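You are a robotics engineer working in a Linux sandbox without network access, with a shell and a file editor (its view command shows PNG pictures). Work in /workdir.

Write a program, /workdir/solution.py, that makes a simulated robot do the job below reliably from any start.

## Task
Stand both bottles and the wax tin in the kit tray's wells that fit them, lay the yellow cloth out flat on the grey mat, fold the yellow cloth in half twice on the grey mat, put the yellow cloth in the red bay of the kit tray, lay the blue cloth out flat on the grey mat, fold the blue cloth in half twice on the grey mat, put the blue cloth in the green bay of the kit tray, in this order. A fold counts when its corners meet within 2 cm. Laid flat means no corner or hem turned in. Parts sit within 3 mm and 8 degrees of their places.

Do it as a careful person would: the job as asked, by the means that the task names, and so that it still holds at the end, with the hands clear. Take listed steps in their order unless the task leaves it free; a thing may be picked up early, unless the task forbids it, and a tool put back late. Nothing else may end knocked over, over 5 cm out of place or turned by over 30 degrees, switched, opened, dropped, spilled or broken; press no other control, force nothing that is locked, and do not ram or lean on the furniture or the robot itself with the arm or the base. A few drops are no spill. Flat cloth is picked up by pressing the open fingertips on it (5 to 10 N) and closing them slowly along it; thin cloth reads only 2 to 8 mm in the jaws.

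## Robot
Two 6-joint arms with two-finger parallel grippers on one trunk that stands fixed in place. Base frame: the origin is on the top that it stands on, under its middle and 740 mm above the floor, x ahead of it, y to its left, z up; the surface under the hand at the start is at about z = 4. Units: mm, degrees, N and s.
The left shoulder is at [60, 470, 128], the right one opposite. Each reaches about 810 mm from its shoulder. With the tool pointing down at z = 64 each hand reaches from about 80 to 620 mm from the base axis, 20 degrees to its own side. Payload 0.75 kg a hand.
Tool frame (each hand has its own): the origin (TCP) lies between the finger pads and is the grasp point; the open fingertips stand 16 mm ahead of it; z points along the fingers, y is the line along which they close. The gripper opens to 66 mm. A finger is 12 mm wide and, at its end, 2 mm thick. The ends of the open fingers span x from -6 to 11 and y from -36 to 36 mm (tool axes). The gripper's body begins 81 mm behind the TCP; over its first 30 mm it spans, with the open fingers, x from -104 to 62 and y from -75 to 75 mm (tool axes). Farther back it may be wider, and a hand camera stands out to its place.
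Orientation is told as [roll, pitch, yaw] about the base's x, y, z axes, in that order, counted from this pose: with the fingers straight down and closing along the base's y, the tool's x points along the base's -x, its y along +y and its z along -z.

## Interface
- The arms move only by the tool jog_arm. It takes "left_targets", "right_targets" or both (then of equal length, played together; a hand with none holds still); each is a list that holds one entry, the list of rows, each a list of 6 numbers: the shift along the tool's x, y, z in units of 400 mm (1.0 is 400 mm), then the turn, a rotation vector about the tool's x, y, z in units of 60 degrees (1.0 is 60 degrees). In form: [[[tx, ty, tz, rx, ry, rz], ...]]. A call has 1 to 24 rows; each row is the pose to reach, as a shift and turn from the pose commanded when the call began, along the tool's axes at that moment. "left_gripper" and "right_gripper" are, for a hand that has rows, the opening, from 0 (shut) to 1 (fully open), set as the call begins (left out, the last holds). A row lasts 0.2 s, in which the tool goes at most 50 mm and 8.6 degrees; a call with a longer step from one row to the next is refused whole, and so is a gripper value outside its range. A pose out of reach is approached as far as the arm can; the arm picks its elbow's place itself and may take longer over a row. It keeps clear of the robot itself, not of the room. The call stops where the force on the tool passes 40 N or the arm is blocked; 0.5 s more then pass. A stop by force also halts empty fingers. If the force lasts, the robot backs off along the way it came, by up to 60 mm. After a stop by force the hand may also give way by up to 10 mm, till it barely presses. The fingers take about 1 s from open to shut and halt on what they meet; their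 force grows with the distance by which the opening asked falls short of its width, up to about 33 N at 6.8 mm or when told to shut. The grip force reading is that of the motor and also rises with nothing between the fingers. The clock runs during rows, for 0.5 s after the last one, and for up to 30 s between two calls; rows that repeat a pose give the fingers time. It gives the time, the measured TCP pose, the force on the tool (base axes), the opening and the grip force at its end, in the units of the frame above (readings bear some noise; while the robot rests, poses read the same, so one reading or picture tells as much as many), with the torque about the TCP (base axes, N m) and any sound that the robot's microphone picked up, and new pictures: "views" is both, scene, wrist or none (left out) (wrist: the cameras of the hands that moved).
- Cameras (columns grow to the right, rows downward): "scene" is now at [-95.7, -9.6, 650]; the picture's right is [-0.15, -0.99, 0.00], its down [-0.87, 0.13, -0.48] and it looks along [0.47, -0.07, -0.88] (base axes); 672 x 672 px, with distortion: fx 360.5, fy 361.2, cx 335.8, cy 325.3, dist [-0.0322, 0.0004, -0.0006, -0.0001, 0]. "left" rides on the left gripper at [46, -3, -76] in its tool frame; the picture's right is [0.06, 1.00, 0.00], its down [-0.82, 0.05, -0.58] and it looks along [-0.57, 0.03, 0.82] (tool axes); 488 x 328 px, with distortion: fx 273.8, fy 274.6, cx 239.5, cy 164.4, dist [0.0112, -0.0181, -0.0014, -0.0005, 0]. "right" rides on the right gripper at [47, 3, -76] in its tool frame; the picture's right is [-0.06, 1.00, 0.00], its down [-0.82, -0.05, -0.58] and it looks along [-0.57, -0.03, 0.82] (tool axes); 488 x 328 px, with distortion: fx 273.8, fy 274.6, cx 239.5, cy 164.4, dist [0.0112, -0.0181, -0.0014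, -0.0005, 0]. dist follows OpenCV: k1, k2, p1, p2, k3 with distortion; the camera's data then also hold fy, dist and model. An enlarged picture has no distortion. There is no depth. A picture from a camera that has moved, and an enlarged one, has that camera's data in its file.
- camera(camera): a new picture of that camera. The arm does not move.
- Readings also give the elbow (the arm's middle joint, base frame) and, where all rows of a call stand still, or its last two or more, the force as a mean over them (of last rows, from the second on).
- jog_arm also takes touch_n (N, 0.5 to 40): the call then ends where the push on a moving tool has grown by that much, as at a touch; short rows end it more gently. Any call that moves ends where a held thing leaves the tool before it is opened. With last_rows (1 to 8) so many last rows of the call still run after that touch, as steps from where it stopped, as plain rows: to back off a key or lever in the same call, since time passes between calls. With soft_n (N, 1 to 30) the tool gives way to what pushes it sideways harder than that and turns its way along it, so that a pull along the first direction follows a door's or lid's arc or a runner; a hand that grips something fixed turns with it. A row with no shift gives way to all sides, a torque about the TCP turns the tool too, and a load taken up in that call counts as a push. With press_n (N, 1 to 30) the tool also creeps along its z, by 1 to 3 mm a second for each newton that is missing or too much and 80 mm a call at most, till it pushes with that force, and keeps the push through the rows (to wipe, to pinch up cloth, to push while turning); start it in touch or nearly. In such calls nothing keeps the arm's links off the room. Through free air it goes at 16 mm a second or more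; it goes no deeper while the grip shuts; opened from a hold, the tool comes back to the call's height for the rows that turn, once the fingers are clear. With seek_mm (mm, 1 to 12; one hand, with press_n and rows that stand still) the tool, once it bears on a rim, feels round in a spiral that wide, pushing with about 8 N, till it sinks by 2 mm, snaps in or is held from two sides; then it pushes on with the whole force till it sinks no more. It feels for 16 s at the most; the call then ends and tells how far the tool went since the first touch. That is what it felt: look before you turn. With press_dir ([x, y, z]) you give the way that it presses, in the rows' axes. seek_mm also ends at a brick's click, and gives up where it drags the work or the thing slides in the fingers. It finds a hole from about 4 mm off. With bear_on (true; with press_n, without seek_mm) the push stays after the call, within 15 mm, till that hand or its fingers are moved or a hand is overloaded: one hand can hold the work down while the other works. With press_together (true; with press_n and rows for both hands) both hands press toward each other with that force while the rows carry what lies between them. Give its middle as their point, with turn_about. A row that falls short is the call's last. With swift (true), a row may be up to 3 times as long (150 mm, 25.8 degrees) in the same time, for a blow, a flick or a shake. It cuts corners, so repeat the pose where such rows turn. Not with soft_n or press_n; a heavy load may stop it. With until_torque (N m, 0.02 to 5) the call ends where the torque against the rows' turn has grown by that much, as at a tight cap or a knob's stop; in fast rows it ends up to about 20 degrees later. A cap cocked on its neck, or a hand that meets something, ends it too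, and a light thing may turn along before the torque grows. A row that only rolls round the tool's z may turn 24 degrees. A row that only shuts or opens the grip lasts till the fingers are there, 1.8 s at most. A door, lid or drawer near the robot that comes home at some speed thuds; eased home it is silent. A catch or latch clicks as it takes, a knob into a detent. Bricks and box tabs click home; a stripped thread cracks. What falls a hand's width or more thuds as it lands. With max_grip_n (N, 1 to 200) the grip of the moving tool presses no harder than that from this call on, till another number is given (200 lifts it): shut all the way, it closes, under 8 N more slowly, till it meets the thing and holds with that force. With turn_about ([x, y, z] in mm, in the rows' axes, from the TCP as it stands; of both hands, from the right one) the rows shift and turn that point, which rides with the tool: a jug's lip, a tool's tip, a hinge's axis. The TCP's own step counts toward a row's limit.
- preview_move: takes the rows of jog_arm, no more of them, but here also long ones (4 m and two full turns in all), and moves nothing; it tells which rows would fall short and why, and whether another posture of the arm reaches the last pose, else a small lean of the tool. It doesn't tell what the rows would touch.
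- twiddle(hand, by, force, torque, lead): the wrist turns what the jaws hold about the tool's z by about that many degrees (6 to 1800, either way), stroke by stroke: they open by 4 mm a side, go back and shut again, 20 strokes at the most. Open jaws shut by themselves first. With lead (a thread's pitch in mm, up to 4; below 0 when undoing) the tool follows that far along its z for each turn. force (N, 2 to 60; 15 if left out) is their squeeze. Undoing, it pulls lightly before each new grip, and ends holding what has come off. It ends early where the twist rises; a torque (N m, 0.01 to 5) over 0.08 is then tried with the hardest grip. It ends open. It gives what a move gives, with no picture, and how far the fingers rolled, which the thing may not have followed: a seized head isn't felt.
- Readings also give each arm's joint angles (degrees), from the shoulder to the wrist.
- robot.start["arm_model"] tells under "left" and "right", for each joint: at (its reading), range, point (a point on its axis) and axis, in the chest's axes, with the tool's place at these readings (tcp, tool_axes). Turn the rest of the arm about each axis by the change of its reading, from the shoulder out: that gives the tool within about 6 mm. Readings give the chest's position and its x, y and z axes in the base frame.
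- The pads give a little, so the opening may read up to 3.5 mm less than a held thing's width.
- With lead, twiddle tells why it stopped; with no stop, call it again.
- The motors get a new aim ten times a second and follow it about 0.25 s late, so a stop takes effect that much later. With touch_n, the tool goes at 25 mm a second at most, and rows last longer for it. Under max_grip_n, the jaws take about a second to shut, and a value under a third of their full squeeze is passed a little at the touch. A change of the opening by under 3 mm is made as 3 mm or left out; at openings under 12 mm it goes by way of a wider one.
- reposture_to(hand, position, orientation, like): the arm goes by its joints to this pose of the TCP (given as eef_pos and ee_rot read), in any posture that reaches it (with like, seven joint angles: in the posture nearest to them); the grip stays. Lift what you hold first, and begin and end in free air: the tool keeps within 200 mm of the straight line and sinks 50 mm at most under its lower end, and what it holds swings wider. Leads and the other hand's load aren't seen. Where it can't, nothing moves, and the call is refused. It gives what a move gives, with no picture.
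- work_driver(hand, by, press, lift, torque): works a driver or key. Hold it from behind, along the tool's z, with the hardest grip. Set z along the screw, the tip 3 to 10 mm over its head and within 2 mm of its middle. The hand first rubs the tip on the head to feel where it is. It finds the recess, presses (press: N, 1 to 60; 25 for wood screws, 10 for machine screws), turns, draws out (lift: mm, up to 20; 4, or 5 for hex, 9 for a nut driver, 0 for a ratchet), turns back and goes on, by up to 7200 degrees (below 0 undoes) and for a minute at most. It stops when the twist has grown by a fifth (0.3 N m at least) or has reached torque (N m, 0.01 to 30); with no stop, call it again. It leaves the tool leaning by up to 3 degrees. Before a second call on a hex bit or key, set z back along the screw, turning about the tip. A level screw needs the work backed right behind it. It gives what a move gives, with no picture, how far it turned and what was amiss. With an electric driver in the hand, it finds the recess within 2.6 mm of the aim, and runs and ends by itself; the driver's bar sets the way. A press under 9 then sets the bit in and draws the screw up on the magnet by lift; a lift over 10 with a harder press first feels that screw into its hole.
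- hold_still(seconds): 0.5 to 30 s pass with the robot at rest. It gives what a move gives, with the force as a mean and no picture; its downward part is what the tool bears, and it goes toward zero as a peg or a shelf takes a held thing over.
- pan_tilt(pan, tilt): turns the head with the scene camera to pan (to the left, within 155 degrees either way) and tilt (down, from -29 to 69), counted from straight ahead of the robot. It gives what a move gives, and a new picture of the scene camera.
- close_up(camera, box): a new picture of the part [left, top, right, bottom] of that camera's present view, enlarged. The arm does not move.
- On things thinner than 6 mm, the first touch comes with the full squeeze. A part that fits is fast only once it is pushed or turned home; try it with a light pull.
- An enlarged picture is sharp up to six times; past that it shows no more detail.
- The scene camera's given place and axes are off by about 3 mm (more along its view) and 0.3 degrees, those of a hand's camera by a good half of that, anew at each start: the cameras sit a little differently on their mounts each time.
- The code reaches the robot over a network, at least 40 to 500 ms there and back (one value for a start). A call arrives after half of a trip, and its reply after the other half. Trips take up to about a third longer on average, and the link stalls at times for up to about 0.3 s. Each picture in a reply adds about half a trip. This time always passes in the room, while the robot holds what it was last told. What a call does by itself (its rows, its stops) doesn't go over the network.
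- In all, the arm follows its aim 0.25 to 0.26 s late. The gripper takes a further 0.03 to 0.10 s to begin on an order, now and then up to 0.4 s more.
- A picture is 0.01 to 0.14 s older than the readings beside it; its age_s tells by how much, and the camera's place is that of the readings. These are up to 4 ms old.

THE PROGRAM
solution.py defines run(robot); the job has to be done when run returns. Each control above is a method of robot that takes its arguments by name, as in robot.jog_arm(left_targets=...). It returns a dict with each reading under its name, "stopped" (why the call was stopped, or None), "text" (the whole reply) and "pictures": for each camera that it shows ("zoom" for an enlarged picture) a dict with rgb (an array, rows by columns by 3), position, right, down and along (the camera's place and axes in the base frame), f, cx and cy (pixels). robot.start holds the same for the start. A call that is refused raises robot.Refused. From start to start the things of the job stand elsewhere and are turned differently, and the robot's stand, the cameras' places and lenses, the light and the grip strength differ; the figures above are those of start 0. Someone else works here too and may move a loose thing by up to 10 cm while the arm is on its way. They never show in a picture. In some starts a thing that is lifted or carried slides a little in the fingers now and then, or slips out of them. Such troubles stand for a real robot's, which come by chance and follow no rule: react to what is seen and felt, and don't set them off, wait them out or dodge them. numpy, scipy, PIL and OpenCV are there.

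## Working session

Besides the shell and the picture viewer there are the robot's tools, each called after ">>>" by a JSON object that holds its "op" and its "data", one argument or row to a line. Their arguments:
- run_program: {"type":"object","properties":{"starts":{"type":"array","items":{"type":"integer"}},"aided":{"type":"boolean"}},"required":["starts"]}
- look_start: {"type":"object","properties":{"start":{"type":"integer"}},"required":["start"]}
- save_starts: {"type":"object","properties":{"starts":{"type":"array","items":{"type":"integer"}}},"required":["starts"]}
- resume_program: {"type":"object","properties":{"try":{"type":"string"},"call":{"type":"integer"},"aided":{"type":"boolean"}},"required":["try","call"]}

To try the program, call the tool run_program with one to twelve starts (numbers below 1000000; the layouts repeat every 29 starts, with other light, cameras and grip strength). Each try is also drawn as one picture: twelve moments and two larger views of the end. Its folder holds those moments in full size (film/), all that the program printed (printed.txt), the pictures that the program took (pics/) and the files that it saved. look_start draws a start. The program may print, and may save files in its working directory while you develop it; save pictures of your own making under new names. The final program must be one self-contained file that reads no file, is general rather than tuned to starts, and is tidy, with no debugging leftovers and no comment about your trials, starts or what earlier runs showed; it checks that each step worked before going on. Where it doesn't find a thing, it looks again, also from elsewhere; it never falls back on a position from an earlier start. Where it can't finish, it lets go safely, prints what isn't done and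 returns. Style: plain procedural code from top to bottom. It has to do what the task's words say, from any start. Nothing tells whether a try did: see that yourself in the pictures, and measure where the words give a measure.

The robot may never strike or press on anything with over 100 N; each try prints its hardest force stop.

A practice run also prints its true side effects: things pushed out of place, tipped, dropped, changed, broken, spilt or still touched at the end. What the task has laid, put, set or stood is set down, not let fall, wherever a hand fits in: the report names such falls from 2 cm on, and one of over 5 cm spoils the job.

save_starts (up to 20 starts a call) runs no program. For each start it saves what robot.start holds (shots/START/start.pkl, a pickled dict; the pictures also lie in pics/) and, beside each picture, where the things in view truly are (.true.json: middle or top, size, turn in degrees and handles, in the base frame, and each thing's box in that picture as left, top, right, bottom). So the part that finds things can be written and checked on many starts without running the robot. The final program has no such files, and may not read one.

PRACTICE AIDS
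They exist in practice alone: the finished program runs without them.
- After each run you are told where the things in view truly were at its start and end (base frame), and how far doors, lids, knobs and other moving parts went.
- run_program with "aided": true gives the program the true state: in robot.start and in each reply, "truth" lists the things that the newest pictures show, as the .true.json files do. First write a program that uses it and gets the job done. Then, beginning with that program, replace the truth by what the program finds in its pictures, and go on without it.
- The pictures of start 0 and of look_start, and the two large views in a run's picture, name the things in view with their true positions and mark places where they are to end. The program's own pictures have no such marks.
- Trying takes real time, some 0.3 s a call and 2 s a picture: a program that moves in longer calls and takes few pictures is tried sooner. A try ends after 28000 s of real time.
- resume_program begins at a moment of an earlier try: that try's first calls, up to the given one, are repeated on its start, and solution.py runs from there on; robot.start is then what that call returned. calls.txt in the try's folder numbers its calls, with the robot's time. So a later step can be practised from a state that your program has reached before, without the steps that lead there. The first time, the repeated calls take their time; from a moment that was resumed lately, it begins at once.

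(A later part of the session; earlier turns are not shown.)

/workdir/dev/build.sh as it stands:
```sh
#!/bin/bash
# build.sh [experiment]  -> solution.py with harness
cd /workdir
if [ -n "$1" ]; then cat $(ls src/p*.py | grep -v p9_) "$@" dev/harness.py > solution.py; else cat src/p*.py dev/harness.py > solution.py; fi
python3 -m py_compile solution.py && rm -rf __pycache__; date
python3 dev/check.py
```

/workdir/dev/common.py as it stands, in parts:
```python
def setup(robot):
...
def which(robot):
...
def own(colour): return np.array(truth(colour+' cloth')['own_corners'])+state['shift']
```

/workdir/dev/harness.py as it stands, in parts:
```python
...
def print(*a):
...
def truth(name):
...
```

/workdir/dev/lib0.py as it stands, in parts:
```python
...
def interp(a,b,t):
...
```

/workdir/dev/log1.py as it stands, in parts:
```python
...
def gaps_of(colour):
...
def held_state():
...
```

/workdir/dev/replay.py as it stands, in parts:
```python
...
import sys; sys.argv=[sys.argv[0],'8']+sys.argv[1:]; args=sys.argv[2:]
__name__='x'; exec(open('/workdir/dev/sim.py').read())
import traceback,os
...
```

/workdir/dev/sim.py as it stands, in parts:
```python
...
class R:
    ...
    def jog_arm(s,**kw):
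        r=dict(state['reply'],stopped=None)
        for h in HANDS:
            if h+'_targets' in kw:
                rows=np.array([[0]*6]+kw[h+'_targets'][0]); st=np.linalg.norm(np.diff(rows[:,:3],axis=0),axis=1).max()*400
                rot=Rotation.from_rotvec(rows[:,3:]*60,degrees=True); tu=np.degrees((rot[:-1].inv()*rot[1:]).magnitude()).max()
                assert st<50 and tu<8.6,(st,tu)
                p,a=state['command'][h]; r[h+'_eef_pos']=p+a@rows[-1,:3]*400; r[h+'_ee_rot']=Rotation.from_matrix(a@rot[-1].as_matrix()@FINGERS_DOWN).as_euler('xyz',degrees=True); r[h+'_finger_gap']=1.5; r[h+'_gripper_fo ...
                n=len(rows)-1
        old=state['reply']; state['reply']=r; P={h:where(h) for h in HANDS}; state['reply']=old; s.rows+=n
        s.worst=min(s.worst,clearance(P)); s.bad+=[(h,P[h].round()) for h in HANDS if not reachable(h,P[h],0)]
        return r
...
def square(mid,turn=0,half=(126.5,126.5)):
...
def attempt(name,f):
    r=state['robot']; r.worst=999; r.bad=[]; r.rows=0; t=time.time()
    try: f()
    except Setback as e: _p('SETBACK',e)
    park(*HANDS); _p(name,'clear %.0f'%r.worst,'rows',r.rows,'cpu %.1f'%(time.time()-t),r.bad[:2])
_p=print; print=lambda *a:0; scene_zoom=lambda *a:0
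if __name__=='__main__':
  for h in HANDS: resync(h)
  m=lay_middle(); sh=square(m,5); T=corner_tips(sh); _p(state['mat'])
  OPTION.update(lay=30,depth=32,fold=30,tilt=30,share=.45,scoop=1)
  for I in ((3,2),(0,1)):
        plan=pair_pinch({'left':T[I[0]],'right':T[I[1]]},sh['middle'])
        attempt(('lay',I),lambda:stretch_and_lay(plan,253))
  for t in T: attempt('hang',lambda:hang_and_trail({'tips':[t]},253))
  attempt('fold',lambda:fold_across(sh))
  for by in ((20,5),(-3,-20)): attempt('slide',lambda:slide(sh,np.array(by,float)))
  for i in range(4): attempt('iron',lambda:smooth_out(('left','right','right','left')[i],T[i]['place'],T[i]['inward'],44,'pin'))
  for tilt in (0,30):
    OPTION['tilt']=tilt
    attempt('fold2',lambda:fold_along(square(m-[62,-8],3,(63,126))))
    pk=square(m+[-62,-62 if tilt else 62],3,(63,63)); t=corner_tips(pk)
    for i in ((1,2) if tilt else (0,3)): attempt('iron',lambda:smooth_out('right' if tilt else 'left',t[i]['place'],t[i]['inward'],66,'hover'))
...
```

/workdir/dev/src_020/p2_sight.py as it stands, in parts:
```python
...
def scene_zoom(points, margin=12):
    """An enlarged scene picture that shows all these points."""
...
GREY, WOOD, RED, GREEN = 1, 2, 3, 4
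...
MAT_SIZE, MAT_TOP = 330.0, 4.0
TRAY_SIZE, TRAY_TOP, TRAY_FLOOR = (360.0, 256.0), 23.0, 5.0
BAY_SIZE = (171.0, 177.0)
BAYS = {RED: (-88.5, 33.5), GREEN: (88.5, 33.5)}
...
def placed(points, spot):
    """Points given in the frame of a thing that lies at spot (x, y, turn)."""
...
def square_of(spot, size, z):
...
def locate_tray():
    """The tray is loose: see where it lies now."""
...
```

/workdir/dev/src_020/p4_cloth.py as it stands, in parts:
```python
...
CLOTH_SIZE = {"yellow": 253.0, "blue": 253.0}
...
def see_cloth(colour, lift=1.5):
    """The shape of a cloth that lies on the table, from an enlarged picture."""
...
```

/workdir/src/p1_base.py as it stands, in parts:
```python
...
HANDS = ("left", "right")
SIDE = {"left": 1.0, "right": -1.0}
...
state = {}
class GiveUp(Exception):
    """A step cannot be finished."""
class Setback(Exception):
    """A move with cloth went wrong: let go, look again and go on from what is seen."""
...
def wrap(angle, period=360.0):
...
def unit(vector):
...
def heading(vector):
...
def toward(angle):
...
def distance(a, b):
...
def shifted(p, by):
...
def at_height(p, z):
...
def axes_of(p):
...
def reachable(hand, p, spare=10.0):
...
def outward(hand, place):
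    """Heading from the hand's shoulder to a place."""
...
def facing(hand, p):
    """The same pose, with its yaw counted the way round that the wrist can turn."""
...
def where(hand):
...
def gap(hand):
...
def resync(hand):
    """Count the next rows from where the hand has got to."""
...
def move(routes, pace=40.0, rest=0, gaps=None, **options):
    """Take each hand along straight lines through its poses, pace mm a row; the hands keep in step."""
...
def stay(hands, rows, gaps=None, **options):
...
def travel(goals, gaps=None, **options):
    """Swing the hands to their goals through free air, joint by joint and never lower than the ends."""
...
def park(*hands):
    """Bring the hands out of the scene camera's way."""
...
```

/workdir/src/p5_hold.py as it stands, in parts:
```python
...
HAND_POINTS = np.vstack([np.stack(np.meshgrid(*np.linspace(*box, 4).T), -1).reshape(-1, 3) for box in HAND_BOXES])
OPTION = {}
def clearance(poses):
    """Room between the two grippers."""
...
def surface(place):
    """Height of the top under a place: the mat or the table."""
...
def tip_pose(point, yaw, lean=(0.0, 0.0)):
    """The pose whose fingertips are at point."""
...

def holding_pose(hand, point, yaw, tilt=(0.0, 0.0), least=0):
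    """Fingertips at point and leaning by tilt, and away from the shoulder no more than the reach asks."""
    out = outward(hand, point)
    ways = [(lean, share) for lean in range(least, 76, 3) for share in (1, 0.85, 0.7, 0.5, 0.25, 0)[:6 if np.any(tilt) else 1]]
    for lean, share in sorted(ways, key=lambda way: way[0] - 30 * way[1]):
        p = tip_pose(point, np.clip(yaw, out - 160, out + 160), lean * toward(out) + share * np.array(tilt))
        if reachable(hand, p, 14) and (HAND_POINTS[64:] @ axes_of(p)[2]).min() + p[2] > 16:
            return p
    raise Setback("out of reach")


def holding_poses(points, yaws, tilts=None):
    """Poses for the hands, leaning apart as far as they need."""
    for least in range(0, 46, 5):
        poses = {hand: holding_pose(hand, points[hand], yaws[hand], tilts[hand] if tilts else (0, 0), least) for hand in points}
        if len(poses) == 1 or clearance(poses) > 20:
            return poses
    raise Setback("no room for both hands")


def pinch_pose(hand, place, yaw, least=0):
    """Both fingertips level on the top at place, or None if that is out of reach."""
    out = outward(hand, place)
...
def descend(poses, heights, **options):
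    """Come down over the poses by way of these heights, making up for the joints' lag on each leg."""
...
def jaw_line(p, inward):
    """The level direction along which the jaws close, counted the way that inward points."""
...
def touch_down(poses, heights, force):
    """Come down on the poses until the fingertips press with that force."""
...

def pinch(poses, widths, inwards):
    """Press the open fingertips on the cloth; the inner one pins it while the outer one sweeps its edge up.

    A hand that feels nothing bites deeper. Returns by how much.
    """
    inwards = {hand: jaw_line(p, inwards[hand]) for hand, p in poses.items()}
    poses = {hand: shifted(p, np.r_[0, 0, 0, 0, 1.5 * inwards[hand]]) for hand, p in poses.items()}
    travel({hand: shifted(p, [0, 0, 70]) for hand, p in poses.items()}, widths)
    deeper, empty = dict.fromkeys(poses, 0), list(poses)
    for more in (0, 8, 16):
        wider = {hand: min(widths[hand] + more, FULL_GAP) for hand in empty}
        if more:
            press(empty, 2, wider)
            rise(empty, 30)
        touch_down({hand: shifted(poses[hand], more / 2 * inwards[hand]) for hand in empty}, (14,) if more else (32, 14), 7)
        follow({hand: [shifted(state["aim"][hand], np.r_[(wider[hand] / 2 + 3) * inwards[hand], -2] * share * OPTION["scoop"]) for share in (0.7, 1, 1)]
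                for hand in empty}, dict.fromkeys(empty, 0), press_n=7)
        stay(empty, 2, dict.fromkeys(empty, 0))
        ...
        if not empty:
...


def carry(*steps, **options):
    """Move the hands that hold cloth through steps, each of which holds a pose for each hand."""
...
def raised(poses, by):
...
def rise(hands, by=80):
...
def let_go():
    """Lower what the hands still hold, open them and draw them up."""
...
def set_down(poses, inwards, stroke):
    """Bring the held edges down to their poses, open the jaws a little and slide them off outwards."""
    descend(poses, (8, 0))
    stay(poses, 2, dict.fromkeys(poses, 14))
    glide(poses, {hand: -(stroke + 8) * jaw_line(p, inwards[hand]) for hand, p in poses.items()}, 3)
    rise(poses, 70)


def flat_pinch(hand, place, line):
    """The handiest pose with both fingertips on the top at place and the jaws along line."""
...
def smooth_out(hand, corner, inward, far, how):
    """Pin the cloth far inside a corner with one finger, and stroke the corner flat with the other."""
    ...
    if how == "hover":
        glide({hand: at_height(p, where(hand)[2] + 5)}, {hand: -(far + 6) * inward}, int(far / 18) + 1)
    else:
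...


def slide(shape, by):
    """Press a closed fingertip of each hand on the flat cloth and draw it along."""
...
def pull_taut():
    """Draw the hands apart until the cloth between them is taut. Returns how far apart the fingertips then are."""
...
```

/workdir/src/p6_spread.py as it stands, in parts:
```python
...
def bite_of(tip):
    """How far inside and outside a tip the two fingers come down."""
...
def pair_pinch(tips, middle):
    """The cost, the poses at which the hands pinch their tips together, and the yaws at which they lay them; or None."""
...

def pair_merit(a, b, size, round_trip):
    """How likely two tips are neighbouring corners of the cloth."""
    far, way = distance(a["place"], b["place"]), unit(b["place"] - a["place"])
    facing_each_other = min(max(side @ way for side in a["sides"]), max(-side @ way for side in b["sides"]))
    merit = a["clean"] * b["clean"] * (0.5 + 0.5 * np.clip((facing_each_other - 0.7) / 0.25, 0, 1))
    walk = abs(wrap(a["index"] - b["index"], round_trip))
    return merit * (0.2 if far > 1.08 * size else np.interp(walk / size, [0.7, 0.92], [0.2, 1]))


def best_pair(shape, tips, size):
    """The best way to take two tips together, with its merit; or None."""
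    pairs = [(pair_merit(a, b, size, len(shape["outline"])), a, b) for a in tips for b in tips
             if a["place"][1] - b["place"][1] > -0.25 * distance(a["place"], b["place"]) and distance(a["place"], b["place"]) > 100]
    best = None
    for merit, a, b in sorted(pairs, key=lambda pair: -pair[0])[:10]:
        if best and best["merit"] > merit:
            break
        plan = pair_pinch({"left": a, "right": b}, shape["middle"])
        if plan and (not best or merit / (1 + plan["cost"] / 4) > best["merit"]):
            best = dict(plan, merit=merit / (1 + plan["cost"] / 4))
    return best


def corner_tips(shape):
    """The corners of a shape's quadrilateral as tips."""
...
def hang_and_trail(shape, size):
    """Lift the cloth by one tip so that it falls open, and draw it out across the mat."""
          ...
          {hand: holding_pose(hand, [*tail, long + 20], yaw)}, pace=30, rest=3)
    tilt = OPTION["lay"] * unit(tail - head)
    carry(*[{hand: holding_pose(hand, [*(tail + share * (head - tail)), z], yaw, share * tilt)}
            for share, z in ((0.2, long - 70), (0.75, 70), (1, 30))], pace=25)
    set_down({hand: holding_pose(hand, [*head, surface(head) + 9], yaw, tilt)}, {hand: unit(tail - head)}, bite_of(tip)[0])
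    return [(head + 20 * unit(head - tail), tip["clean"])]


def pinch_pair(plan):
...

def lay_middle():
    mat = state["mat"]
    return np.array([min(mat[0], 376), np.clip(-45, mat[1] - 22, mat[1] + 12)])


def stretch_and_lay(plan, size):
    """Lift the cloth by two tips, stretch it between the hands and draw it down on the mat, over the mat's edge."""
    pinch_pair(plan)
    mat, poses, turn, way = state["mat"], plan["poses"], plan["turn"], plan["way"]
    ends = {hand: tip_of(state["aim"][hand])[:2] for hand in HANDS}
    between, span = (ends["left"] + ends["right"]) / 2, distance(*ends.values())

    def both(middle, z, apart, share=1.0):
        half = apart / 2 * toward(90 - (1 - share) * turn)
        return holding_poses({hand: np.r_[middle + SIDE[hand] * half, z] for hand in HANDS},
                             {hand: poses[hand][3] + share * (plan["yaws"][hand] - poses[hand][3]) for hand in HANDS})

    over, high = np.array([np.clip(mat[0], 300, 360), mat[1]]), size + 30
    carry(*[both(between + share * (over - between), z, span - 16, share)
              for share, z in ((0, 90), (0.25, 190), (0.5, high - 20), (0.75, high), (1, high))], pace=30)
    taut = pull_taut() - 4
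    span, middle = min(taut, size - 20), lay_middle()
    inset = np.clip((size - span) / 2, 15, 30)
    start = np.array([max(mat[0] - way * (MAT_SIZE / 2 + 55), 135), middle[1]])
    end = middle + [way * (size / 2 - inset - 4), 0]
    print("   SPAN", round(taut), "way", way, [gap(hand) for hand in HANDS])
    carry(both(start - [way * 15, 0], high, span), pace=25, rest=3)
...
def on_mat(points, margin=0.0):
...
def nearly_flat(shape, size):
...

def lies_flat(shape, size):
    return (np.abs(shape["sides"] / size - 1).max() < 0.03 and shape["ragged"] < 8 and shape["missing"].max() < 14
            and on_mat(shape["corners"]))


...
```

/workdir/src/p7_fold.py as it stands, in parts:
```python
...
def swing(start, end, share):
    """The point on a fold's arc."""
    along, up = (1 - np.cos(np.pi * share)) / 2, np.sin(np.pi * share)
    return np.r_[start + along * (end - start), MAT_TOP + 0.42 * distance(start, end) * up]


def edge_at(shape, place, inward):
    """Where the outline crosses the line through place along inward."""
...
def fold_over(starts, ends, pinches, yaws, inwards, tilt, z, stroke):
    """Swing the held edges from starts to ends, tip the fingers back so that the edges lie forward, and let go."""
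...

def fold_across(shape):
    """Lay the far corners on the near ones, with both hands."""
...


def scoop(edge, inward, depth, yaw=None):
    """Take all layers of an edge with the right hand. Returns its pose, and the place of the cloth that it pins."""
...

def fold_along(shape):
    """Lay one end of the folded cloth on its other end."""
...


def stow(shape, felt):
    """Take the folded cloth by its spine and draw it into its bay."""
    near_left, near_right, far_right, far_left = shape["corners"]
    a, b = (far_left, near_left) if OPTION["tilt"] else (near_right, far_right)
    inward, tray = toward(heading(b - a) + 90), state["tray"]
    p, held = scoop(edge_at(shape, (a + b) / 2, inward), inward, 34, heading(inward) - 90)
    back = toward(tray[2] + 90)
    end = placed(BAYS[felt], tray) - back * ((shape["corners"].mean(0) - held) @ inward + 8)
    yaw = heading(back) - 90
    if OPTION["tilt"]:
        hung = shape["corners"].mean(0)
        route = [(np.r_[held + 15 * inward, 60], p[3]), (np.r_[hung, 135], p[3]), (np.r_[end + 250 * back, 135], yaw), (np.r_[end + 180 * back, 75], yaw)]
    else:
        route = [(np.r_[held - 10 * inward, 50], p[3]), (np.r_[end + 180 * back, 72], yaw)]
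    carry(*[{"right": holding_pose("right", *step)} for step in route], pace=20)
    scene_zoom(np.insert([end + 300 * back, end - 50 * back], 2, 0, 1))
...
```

```bash
cd /workdir; cp -r src dev/src_021; python3 - <<'E'
import re
def sub(f,a,b):
    s=open(f).read(); assert a in s,(f,a); open(f,'w').write(s.replace(a,b,1))
def cut(f,name,new):
    s=open(f).read(); m=re.search(r'^def '+name+r'\(.*?(?=^def |\Z)',s,re.S|re.M); assert m,name
    open(f,'w').write(s[:m.start()]+(new.strip('\n')+('\n\n\n' if m.end()<len(s) else '\n') if new else '')+s[m.end():])
H,S,F='src/p5_hold.py','src/p6_spread.py','src/p7_fold.py'
cut(H,'holding_pose','''
def holding_pose(hand, point, yaw, tilt=(0.0, 0.0), least=(0.0, 0.0)):
    """Fingertips at point and leaning by least and by what the reach leaves of tilt, or away from the shoulder."""
    out = outward(hand, point)
    ways = [(lean, share) for lean in range(0, 76, 3) for share in (1, 0.85, 0.7, 0.5, 0.25, 0)[:6 if np.any(tilt) else 1]]
    for lean, share in sorted(ways, key=lambda way: way[0] - 30 * way[1]):
        p = tip_pose(point, np.clip(yaw, out - 160, out + 160), lean * toward(out) + share * np.array(tilt) + least)
        if reachable(hand, p, 14) and (HAND_POINTS[64:] @ axes_of(p)[2]).min() + p[2] > 14:
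            return p
    raise Setback("out of reach")
''')
cut(H,'holding_poses','''
def holding_poses(points, yaws, tilts=None):
    """Poses for the hands, leaning apart as far as they need."""
    middle = np.mean(list(points.values()), 0)
    for apart in range(0, 41, 4):
        poses = {hand: holding_pose(hand, point, yaws[hand], tilts[hand] if tilts else (0, 0), apart * unit((middle - point)[:2]))
                 for hand, point in points.items()}
        if len(poses) == 1 or clearance(poses) > 16:
            return poses
    raise Setback("no room for both hands")
''')
sub(H,'def pinch(poses, widths, inwards):','def pinch(poses, widths, inwards, force=7):')
sub(H,'(14,) if more else (32, 14), 7)','(14,) if more else (32, 14), force)')
sub(H,' * share * OPTION["scoop"])',' * share)')
sub(H,'dict.fromkeys(empty, 0), press_n=7)','dict.fromkeys(empty, 0), press_n=force)')
cut(H,'glide','''
def glide(poses, by):
    """Shift the hands from the poses at a steady height. A soft joint that turns back lets the hand sag at first."""
    for share, sag in ((1 / 3, 5.5), (2 / 3, 2), (1, 0)):
        for hand in poses:
            resync(hand)
        move({hand: shifted(p, np.r_[share * by[hand], sag * np.clip(0.2 - unit(by[hand]) @ toward(outward(hand, p)), 0, 1)])
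              for hand, p in poses.items()}, pace=8)
''')
sub(H,'for hand, p in poses.items()}, 3)\n    rise(poses, 70)','for hand, p in poses.items()})\n    rise(poses, 70)')
sub(H,'stay(poses, 2, dict.fromkeys(poses, 14))','stay(poses, 2, dict.fromkeys(poses, 13))')
sub(H,'glide({hand: at_height(p, where(hand)[2] + 5)}, {hand: -(far + 6) * inward}, int(far / 18) + 1)','glide({hand: at_height(p, where(hand)[2] + 3)}, {hand: -(far + 6) * inward})')

cut(S,'pair_merit','''
def pair_merit(a, b, size, round_trip):
    """How likely two tips are neighbouring corners: clean ones, with one straight hem between them."""
    walk = abs(wrap(a["index"] - b["index"], round_trip))
    return (np.hypot(a["clean"], 0.2) * np.hypot(b["clean"], 0.2) * (distance(a["place"], b["place"]) / walk) ** 3
            * np.interp(walk / size, [0.5, 0.95, 1.04, 1.12], [0.2, 1, 1, 0.03]))


def stretched(plan, middle, z, span, share=1.0):
    """The hands' poses with the cloth between them, when they have made that share of the turn which lines it up."""
    half = span / 2 * toward(90 - (1 - share) * plan["turn"])
    return holding_poses({hand: np.r_[middle + SIDE[hand] * half, z] for hand in HANDS},
                         {hand: p[3] + share * (plan["yaws"][hand] - p[3]) for hand, p in plan["poses"].items()})


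def lifting_steps(plan, size):
    """The steps from a pinch of two tips to where the cloth hangs free over the mat."""
    ends = [tip["place"] + bite_of(tip)[0] * jaw_line(plan["poses"][hand], tip["inward"]) for hand, tip in plan["tips"].items()]
    between, over = np.mean(ends, 0), np.array([np.clip(state["mat"][0], 300, 360), state["mat"][1]])
    return [stretched(plan, between + share * (over - between), z, distance(*ends) - 12, share)
            for share, z in ((0, 90), (0.25, 190), (0.5, size + 10), (0.75, size + 30), (1, size + 30))]
''')
sub(S,'''            best = dict(plan, merit=merit / (1 + plan["cost"] / 4))
''','''            try:
                best = dict(plan, merit=merit / (1 + plan["cost"] / 4), lift=lifting_steps(plan, size))
            except Setback:
                continue
''')
cut(S,'lay_middle','''
def lay_middle():
    """The place on the mat at which both hands reach a flat cloth best."""
    mat = state["mat"]
    return mat[:2] + np.clip([370, -25] - mat[:2], -12, 12)
''')
cut(S,'stretch_and_lay','''
def stretch_and_lay(plan, size):
    """Lift the cloth by two tips, stretch it between the hands and draw it down on the mat, over the mat's edge."""
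    pinch_pair(plan)
    carry(*plan["lift"], pace=30)
    taut = pull_taut() - 4
    span, middle, way = min(taut, size - 20), lay_middle(), plan["way"]
    inset = np.clip((size - span) / 2, 15, 30)
    start = np.array([max(state["mat"][0] - way * (MAT_SIZE / 2 + 55), 135), middle[1]])
    end = middle + [way * (size / 2 - inset - 10), 0]
    print("   SPAN", round(taut), "way", way, [gap(hand) for hand in HANDS])
    carry(stretched(plan, start - [way * 15, 0], size + 30, span), pace=25, rest=3)
    places = {hand: end + [0, SIDE[hand] * span / 2] for hand in HANDS}
    inwards = {hand: unit([-way, -SIDE[hand]]) for hand in HANDS}
    downs = holding_poses({hand: np.r_[places[hand], MAT_TOP + 8] for hand in HANDS}, plan["yaws"],
                          {hand: 25 * inwards[hand] for hand in HANDS})
    carry(*[stretched(plan, start + [way * far, 0], size - drop, span) for far, drop in ((0, 10), (50, 45), (110, 95))],
          stretched(plan, end - [way * 70, 0], 65, span), raised(downs, 16), pace=20)
    set_down(downs, inwards, 1.4 * inset)
    return [(places[hand] - 25 * inwards[hand], plan["tips"][hand]["clean"] * (1 if size - 80 < taut < size - 20 else 0.4)) for hand in HANDS]
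''')
sub(S,'tilt = OPTION["lay"] * unit(tail - head)','tilt = 25 * unit(tail - head)')
sub(S,'surface(head) + 9]','surface(head) + 8]')
cut(S,'lies_flat','''
def lies_flat(shape, size):
    return np.abs(shape["sides"] / size - 1).max() < 0.04 and shape["ragged"] < 10 and shape["missing"].max() < 12
''')
cut(S,'spread','''
def spread(colour, rounds=10):
    """Lay a cloth out flat on the mat. Returns its shape, and the way along x to the corners that were held last."""
    size, known, way, ironed = CLOTH_SIZE[colour], [], 1, set()
    for _ in range(rounds):
        shape = see_cloth(colour)
        try:
            if nearly_flat(shape, size):
                turned_in = [k for k in ((2, 3) if way > 0 else (0, 1)) if shape["missing"][k] >= 12 and k not in ironed]
                for k in turned_in:
                    tip = corner_tips(shape)[k]
                    print("   IRON", k)
                    smooth_out("left" if k in (0, 3) else "right", tip["place"], tip["inward"], 46, OPTION["iron"])
                    ironed.add(k)
                if turned_in:
                    continue
                print("   OFF", lay_middle() - shape["corners"].mean(0))
                if lies_flat(shape, size):
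                    if on_mat(shape["corners"], 3):
                        return shape, way
                    slide(shape, lay_middle() - shape["corners"].mean(0))
                    continue
            for tip in shape["tips"]:
                tip["clean"] = max([tip["clean"]] + [0.6 * clean for place, clean in known if distance(place, tip["place"]) < 30])
            pair, ironed = best_pair(shape, shape["tips"], size), set()
            print("   PAIR", pair and ([t["place"].round().tolist() for t in pair["tips"].values()], round(pair["merit"], 3)))
            if pair and pair["merit"] > (0.04 if known else 0.1):
                known, way = stretch_and_lay(pair, size), pair["way"]
            else:
                known = hang_and_trail(shape, size)
        except (Setback, state["robot"].Refused) as trouble:
            print("   SETBACK", trouble)
            let_go()
            known = []
    return see_cloth(colour), way
''')
cut(F,'fold_across','''
def fold_across(shape, way):
    """Lay the corners that lie that way along x on the other two, with both hands."""
    corners, depth = corner_tips(shape), OPTION["depth"]
    tips = {hand: dict(corners[k], bite=(depth, 9)) for hand, k in zip(HANDS, (3, 2) if way > 0 else (0, 1))}
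    goals = {hand: corners[k] for hand, k in zip(HANDS, (0, 1) if way > 0 else (3, 2))}
    plan = pair_pinch(tips, shape["middle"])
    if plan is None:
        raise Setback("the corners are out of reach")
    deeper = pinch_pair(plan)
    starts, ends = ({hand: side[hand]["place"] + (depth + deeper[hand]) * side[hand]["inward"] for hand in HANDS} for side in (tips, goals))
    fold_over(starts, ends, plan["poses"], plan["yaws"], {hand: goals[hand]["inward"] for hand in HANDS}, 22, MAT_TOP + 10, depth)
''')
cut(F,'fold_along','''
def fold_middle(shape):
    """Lift the folded cloth by its middle line, so that its halves hang together, and draw it down to the right."""
    near_left, near_right, far_right, far_left = shape["corners"]
    near, far = (near_left + near_right) / 2, (far_left + far_right) / 2
    middle, across = (near + far) / 2, unit(far - near)
    if OPTION["hands"] == 1:
        poses = {"right": flat_pinch("right", middle, toward(heading(across) + 90))}
        places = {"right": middle}
    else:
        places = {"left": near + 14 * across, "right": far - 16 * across}
        for left, right in ((14, -12), (18, -8), (22, -4), (26, 0), (28, 4)):
            poses = {hand: facing(hand, tip_pose(np.r_[places[hand], MAT_TOP + 6 * abs(np.sin(np.radians(lean)))], heading(across) + turn, lean * across))
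                     for hand, lean, turn in (("left", left, 180), ("right", right, 0))}
            if all(reachable(hand, p, 14) for hand, p in poses.items()):
                break
        else:
            OPTION["hands"] = 1
            return fold_middle(shape)
    pinch(poses, dict.fromkeys(poses, OPTION["width"]), dict.fromkeys(poses, np.zeros(2)), OPTION["force"])
    end = np.array([np.clip(middle[0], state["mat"][0] - 60, state["mat"][0] + 20), state["mat"][1] - 112])

    def held(centre, z, tilt=0.0):
        return holding_poses({hand: np.r_[centre + 0.96 * (place - middle), MAT_TOP + z] for hand, place in places.items()},
                             {hand: p[3] for hand, p in poses.items()}, dict.fromkeys(poses, (0, tilt)))

    carry(held(middle, 70), held(middle, 140), pace=15)
    carry(held(end + [0, 180], 140), pace=15, rest=3)
    scene_zoom(np.array([[*end + [-60, 260], 0], [*end + [60, 100], 0], [*end + [0, 180], 200]]))
    held_state()
    downs = held(end, 9, 25)
    carry(*[held(end + [0, back], z, tilt) for back, z, tilt in ((165, 128, 0), (130, 108, 0), (85, 72, 8), (35, 36, 18))], raised(downs, 14), pace=15)
    set_down(downs, dict.fromkeys(poses, np.array([0, 1.0])), 18)
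''')
cut(F,'stow','''
def stow(shape, felt):
    """Take the folded cloth by its spine and draw it into its bay."""
    _, near, far, _ = shape["corners"]
    inward, tray = toward(heading(far - near) + 90), state["tray"]
    p, held = scoop(edge_at(shape, (near + far) / 2, inward), inward, OPTION["bite"], heading(inward) - 90)
    back = toward(tray[2] + 90)
    end = placed(BAYS[felt], tray) - back * ((shape["corners"].mean(0) - held) @ inward + 8)
    yaw = heading(back) - 90
    carry({"right": holding_pose("right", np.r_[held - 10 * inward, 50], p[3])}, {"right": holding_pose("right", np.r_[end + 180 * back, 72], yaw)}, pace=20)
    resync("right")
    down = facing("right", tip_pose(np.r_[end, TRAY_FLOOR + 12], yaw, -10 * back))
    carry({"right": holding_pose("right", np.r_[end + 60 * back, 66], yaw)}, raised({"right": down}, 20), pace=15)
    set_down({"right": down}, {"right": back}, 12)
''')
E
cat > dev/e15.py <<'E'
def see_stowed(colour,felt):
    park(*HANDS); locate_tray(); b=placed(BAYS[felt],state['tray'])
    scene_zoom(square_of(np.r_[b,0],BAY_SIZE,5)); t=truth(colour+' cloth')
    print('   STOWED',gaps_of(colour),own(colour)[:,2],t['lies_open'],(np.array(t['corners'])[:,:2]+state['shift'][:2]-b).round().tolist(),t['top_z'])
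def dump(colour,felt):
    shape=see_cloth(colour); p=flat_pinch('right',shape['middle'],[0,1]) if distance(shape['middle'],(60,-470))<620 else None
    if p is None: return
    pinch({'right':p},{'right':60},{'right':np.zeros(2)},12); b=placed(BAYS[felt],state['tray'])
    carry({'right':holding_pose('right',np.r_[p[:2],270],p[3])},{'right':holding_pose('right',np.r_[b,270],p[3])},{'right':holding_pose('right',np.r_[b,60],p[3])}); let_go()
def press_ear(colour,hand,c,inward,seconds):
    p=flat_pinch(hand,c[:2]+2*inward,inward); travel({hand:shifted(p,np.r_[26*inward,70])},{hand:0})
    descend({hand:shifted(p,np.r_[22*inward,0])},(30,14)); resync(hand); move({hand:shifted(p,np.r_[0*inward,10])},pace=8)
    touch_down({hand:p},(),4); state['robot'].hold_still(seconds=seconds); rise([hand],60)
def do_cloth(colour,felt,k):
    size=CLOTH_SIZE[colour]; state['colour']=colour; locate_tray()
    shape,way=spread(colour,9)
    if not nearly_flat(shape,size): raise GiveUp('not flat')
    print('   FOLD1',way); fold_across(shape,way)
    shape=see_cloth(colour,3); c=own(colour); i=c[:,2].argmax()
    if c[i,2]>15 and OPTION['ear']:
        print('   EAR',c[i]); press_ear(colour,'left' if c[i,1]>shape['middle'][1] else 'right',c[i],unit(np.sign(shape['middle']-c[i,:2])),OPTION['ear']); shape=see_cloth(colour,3); print('   EAR after',own(colour)[i])
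    print('   FOLD2'); fold_middle(shape)
    shape=see_cloth(colour,5)
    if shape['area']>.36*size**2: raise GiveUp('not folded')
    print('   STOW'); locate_tray(); stow(shape,felt); see_stowed(colour,felt)
def run(robot):
    setup(robot); k=which(robot)
    for n,(colour,felt) in enumerate((('yellow',RED),('blue',GREEN))):
        width,force=((30,7),(30,13),(44,9))[(k+n)%3]
        OPTION.update(depth=(21,27)[(k+n)%2],hands=(1,1,2)[(k//3+2*n)%3],width=width,force=force,bite=(24,34)[k//2%2],iron=('hover','pin')[(k//6+n)%2],ear=(15,0,1,0)[(k//2+n)%4])
        print('   CASE',k,colour,' '.join(f'{a}={b}' for a,b in OPTION.items()))
        try: do_cloth(colour,felt,k)
        except (GiveUp,Setback,robot.Refused) as e:
            print('   GIVEUP',e); let_go()
            try:
                if not n: dump(colour,felt)
            except (GiveUp,Setback,robot.Refused) as e: let_go()
E
python3 - <<'E'
s=open('/workdir/dev/sim.py').read()
s=s[:s.index("if __name__")]+'''if __name__=='__main__':
  for h in HANDS: resync(h)
  m=lay_middle(); sh=square(m,5); T=corner_tips(sh); _p(state['mat'])
  OPTION.update(depth=27,hands=1,width=30,force=7,bite=24)
  for I in ((3,2),(0,1),(0,3),(3,0),(1,2),(2,1)):
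        plan=pair_pinch({'left':T[I[0]],'right':T[I[1]]},sh['middle'])
        if plan: attempt(('lay',I,plan['cost']),lambda:stretch_and_lay(dict(plan,lift=lifting_steps(plan,253)),253))
  for t in T: attempt('hang',lambda:hang_and_trail({'tips':[t]},253))
  for way in (1,-1):
    attempt('fold',lambda:fold_across(sh,way))
    for hands in (1,2):
      OPTION['hands']=hands; attempt(('fold2',hands),lambda:fold_middle(square(m-[62*way,0],3,(63,126)))); _p(OPTION['hands'])
  pk=square(state['mat'][:2]+[-20,-60],3,(63,63))
  for felt in (RED,GREEN): attempt('stow',lambda:stow(pk,felt))
'''
open('/workdir/dev/sim.py','w').write(s)
E
dev/build.sh dev/keys.py dev/resume.py dev/common.py dev/log1.py dev/e15.py; for k in 8 10 3; do python3 dev/sim.py $k; done
```

```text
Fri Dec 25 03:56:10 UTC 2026
undefined: set()
[394.11 -12.27  -0.02]
('lay', (3, 2), np.float64(0.7737114833913814)) clear 8 rows 141 cpu 0.4 []
('lay', (0, 1), np.float64(1.0309613630430365)) clear 8 rows 137 cpu 0.3 []
('lay', (3, 0), np.float64(2.1526225184487924)) clear 8 rows 150 cpu 0.5 []
('lay', (1, 2), np.float64(2.9384909659563094)) clear 18 rows 155 cpu 0.5 []
hang clear 175 rows 102 cpu 0.3 []
hang clear 175 rows 113 cpu 0.3 []
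hang clear 176 rows 120 cpu 0.3 []
hang clear 229 rows 123 cpu 0.3 []
fold clear 15 rows 87 cpu 0.3 []
('fold2', 1) clear 270 rows 90 cpu 0.1 []
1
('fold2', 2) clear 0 rows 120 cpu 0.7 [('left', array([ 279., -141.,   26., -177.,   32.,   -5.])), ('left', array([ 277., -142.,   25., -177.,   32.,   -5.]))]
2
fold clear 15 rows 85 cpu 0.3 []
('fold2', 1) clear 291 rows 92 cpu 0.2 []
1
('fold2', 2) clear 291 rows 92 cpu 0.2 []
1
stow clear 437 rows 65 cpu 0.1 []
stow clear 437 rows 71 cpu 0.1 []
[341.11 -59.08  -0.09]
('lay', (3, 2), np.float64(0.7704188683714682)) clear 8 rows 140 cpu 0.7 []
('lay', (0, 1), np.float64(1.0203463420738037)) clear 8 rows 138 cpu 0.4 []
('lay', (0, 3), np.float64(4.3872780581180795)) clear 19 rows 158 cpu 0.5 []
('lay', (3, 0), np.float64(2.166526922170218)) clear 8 rows 151 cpu 0.4 []
('lay', (1, 2), np.float64(3.109293644377079)) clear 18 rows 154 cpu 0.4 []
hang clear 174 rows 99 cpu 0.2 []
hang clear 174 rows 110 cpu 0.3 []
hang clear 175 rows 120 cpu 0.3 []
hang clear 230 rows 122 cpu 0.3 []
fold clear 15 rows 87 cpu 0.3 []
('fold2', 1) clear 281 rows 86 cpu 0.1 []
1
('fold2', 2) clear 0 rows 119 cpu 0.7 [('left', array([ 235., -184.,   26., -177.,   32.,  -17.])), ('left', array([ 233., -184.,   25., -177.,   32.,  -17.]))]
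2
fold clear 15 rows 86 cpu 0.4 []
('fold2', 1) clear 297 rows 89 cpu 0.2 []
1
('fold2', 2) clear 0 rows 124 cpu 1.2 [('left', array([ 304., -192.,   25., -177.,   30.,  -24.])), ('left', array([ 302., -182.,   93., -177.,   30.,  -24.]))]
2
stow clear 479 rows 64 cpu 0.1 []
stow clear 479 rows 67 cpu 0.1 []
[387.    -6.38   0.16]
('lay', (3, 2), np.float64(0.7660651666500674)) clear 8 rows 140 cpu 0.6 []
('lay', (0, 1), np.float64(1.0247652497769657)) clear 8 rows 137 cpu 0.4 []
('lay', (3, 0), np.float64(2.159891875826974)) clear 8 rows 151 cpu 0.5 []
('lay', (1, 2), np.float64(2.939147104956202)) clear 18 rows 155 cpu 0.4 []
hang clear 174 rows 103 cpu 0.2 []
hang clear 174 rows 113 cpu 0.3 []
hang clear 176 rows 120 cpu 0.4 []
hang clear 230 rows 122 cpu 0.4 []
fold clear 15 rows 86 cpu 0.4 []
('fold2', 1) clear 264 rows 90 cpu 0.2 []
1
('fold2', 2) clear 0 rows 120 cpu 0.7 [('left', array([ 272., -135.,   27., -177.,   29.,   -7.])), ('left', array([ 271., -136.,   26., -177.,   29.,   -7.]))]
2
fold clear 15 rows 86 cpu 0.3 []
('fold2', 1) clear 285 rows 92 cpu 0.2 []
1
('fold2', 2) clear 285 rows 92 cpu 0.2 []
1
stow clear 431 rows 65 cpu 0.1 []
stow clear 431 rows 72 cpu 0.1 []
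```

```bash
cd /workdir; python3 - <<'E'
f='src/p7_fold.py'; s=open(f).read()
s=s.replace('state["mat"][1] - 112])','state["mat"][1] - 105 if OPTION["hands"] == 1 else -95])').replace('np.array([0, 1.0])), 18)','np.array([0, 1.0])), 18 if OPTION["hands"] == 1 else -5)')
open(f,'w').write(s)
f='dev/sim.py'; s=open(f).read()
s=s.replace("s.worst=min(s.worst,clearance(P));","s.worst=min(s.worst,clearance(P)); s.at=[f.name for f in __import__('traceback').extract_stack()][-5:-1] if s.worst==clearance(P) else getattr(s,'at',0);").replace("r.bad[:2])","r.bad[:2],r.at if r.worst<12 else '')")
open(f,'w').write(s)
E
dev/build.sh dev/keys.py dev/resume.py dev/common.py dev/log1.py dev/e15.py; for k in 8 10; do python3 dev/sim.py $k | grep -E "lay|fold2"; done
```

```text
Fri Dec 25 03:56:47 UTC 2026
undefined: set()
('lay', (3, 2), np.float64(0.7737114833913814)) clear 8 rows 141 cpu 0.5 [] ['pinch_pair', 'pinch', 'stay', 'follow']
('lay', (0, 1), np.float64(1.0309613630430365)) clear 8 rows 137 cpu 0.4 [] ['pinch_pair', 'pinch', 'stay', 'follow']
('lay', (3, 0), np.float64(2.1526225184487924)) clear 8 rows 150 cpu 0.4 [] ['pinch_pair', 'pinch', 'stay', 'follow']
('lay', (1, 2), np.float64(2.9384909659563094)) clear 18 rows 155 cpu 0.5 [] 
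('fold2', 1) clear 263 rows 91 cpu 0.2 [] 
('fold2', 2) clear 0 rows 119 cpu 0.8 [] ['fold_middle', 'pinch', 'stay', 'follow']
('fold2', 1) clear 289 rows 92 cpu 0.2 [] 
('fold2', 2) clear 289 rows 92 cpu 0.2 [] 
('lay', (3, 2), np.float64(0.7704188683714682)) clear 8 rows 140 cpu 0.5 [] ['stretch_and_lay', 'pinch_pair', 'pinch', 'follow']
('lay', (0, 1), np.float64(1.0203463420738037)) clear 8 rows 138 cpu 0.4 [] ['pinch_pair', 'pinch', 'stay', 'follow']
('lay', (0, 3), np.float64(4.3872780581180795)) clear 19 rows 158 cpu 0.5 [] 
('lay', (3, 0), np.float64(2.166526922170218)) clear 8 rows 151 cpu 0.4 [] ['pinch_pair', 'pinch', 'stay', 'follow']
('lay', (1, 2), np.float64(3.109293644377079)) clear 18 rows 154 cpu 0.5 [] 
('fold2', 1) clear 274 rows 88 cpu 0.2 [] 
('fold2', 2) clear 0 rows 120 cpu 0.8 [] ['fold_middle', 'pinch', 'stay', 'follow']
('fold2', 1) clear 296 rows 90 cpu 0.2 [] 
('fold2', 2) clear 0 rows 123 cpu 1.0 [] ['fold_middle', 'pinch', 'stay', 'follow']
```

```bash
cd /workdir; sed -i 's/((14, -12), (18, -8), (22, -4), (26, 0), (28, 4))/((21, -21), (24, -17), (27, -13))/' src/p7_fold.py; dev/build.sh dev/keys.py dev/resume.py dev/common.py dev/log1.py dev/e15.py; for k in 8 10; do python3 dev/sim.py $k | grep -A1 -E "fold2', 2"; done
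```

```text
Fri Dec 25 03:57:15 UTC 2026
undefined: set()
('fold2', 2) clear 13 rows 121 cpu 0.8 [] 
2
--
('fold2', 2) clear 289 rows 92 cpu 0.2 [] 
1
('fold2', 2) clear 0 rows 121 cpu 0.7 [] ['fold_middle', 'pinch', 'travel', 'follow']
2
--
('fold2', 2) clear 296 rows 90 cpu 0.2 [] 
1
```

```bash
cd /workdir; sed -i 's/if all(reachable(hand, p, 14) for hand, p in poses.items()):/if all(reachable(hand, p, 14) and reachable(hand, shifted(p, [0, 0, 70]), 4) for hand, p in poses.items()):/' src/p7_fold.py; dev/build.sh dev/keys.py dev/resume.py dev/common.py dev/log1.py dev/e15.py; for k in 8 10; do python3 dev/sim.py $k | grep -A1 -E "fold2', 2"; done
```

```text
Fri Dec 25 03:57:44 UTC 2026
undefined: set()
('fold2', 2) clear 13 rows 121 cpu 1.1 [] 
2
--
('fold2', 2) clear 289 rows 92 cpu 0.2 [] 
1
('fold2', 2) clear 0 rows 121 cpu 0.7 [] ['fold_middle', 'pinch', 'travel', 'follow']
2
--
('fold2', 2) clear 296 rows 90 cpu 0.2 [] 
1
```

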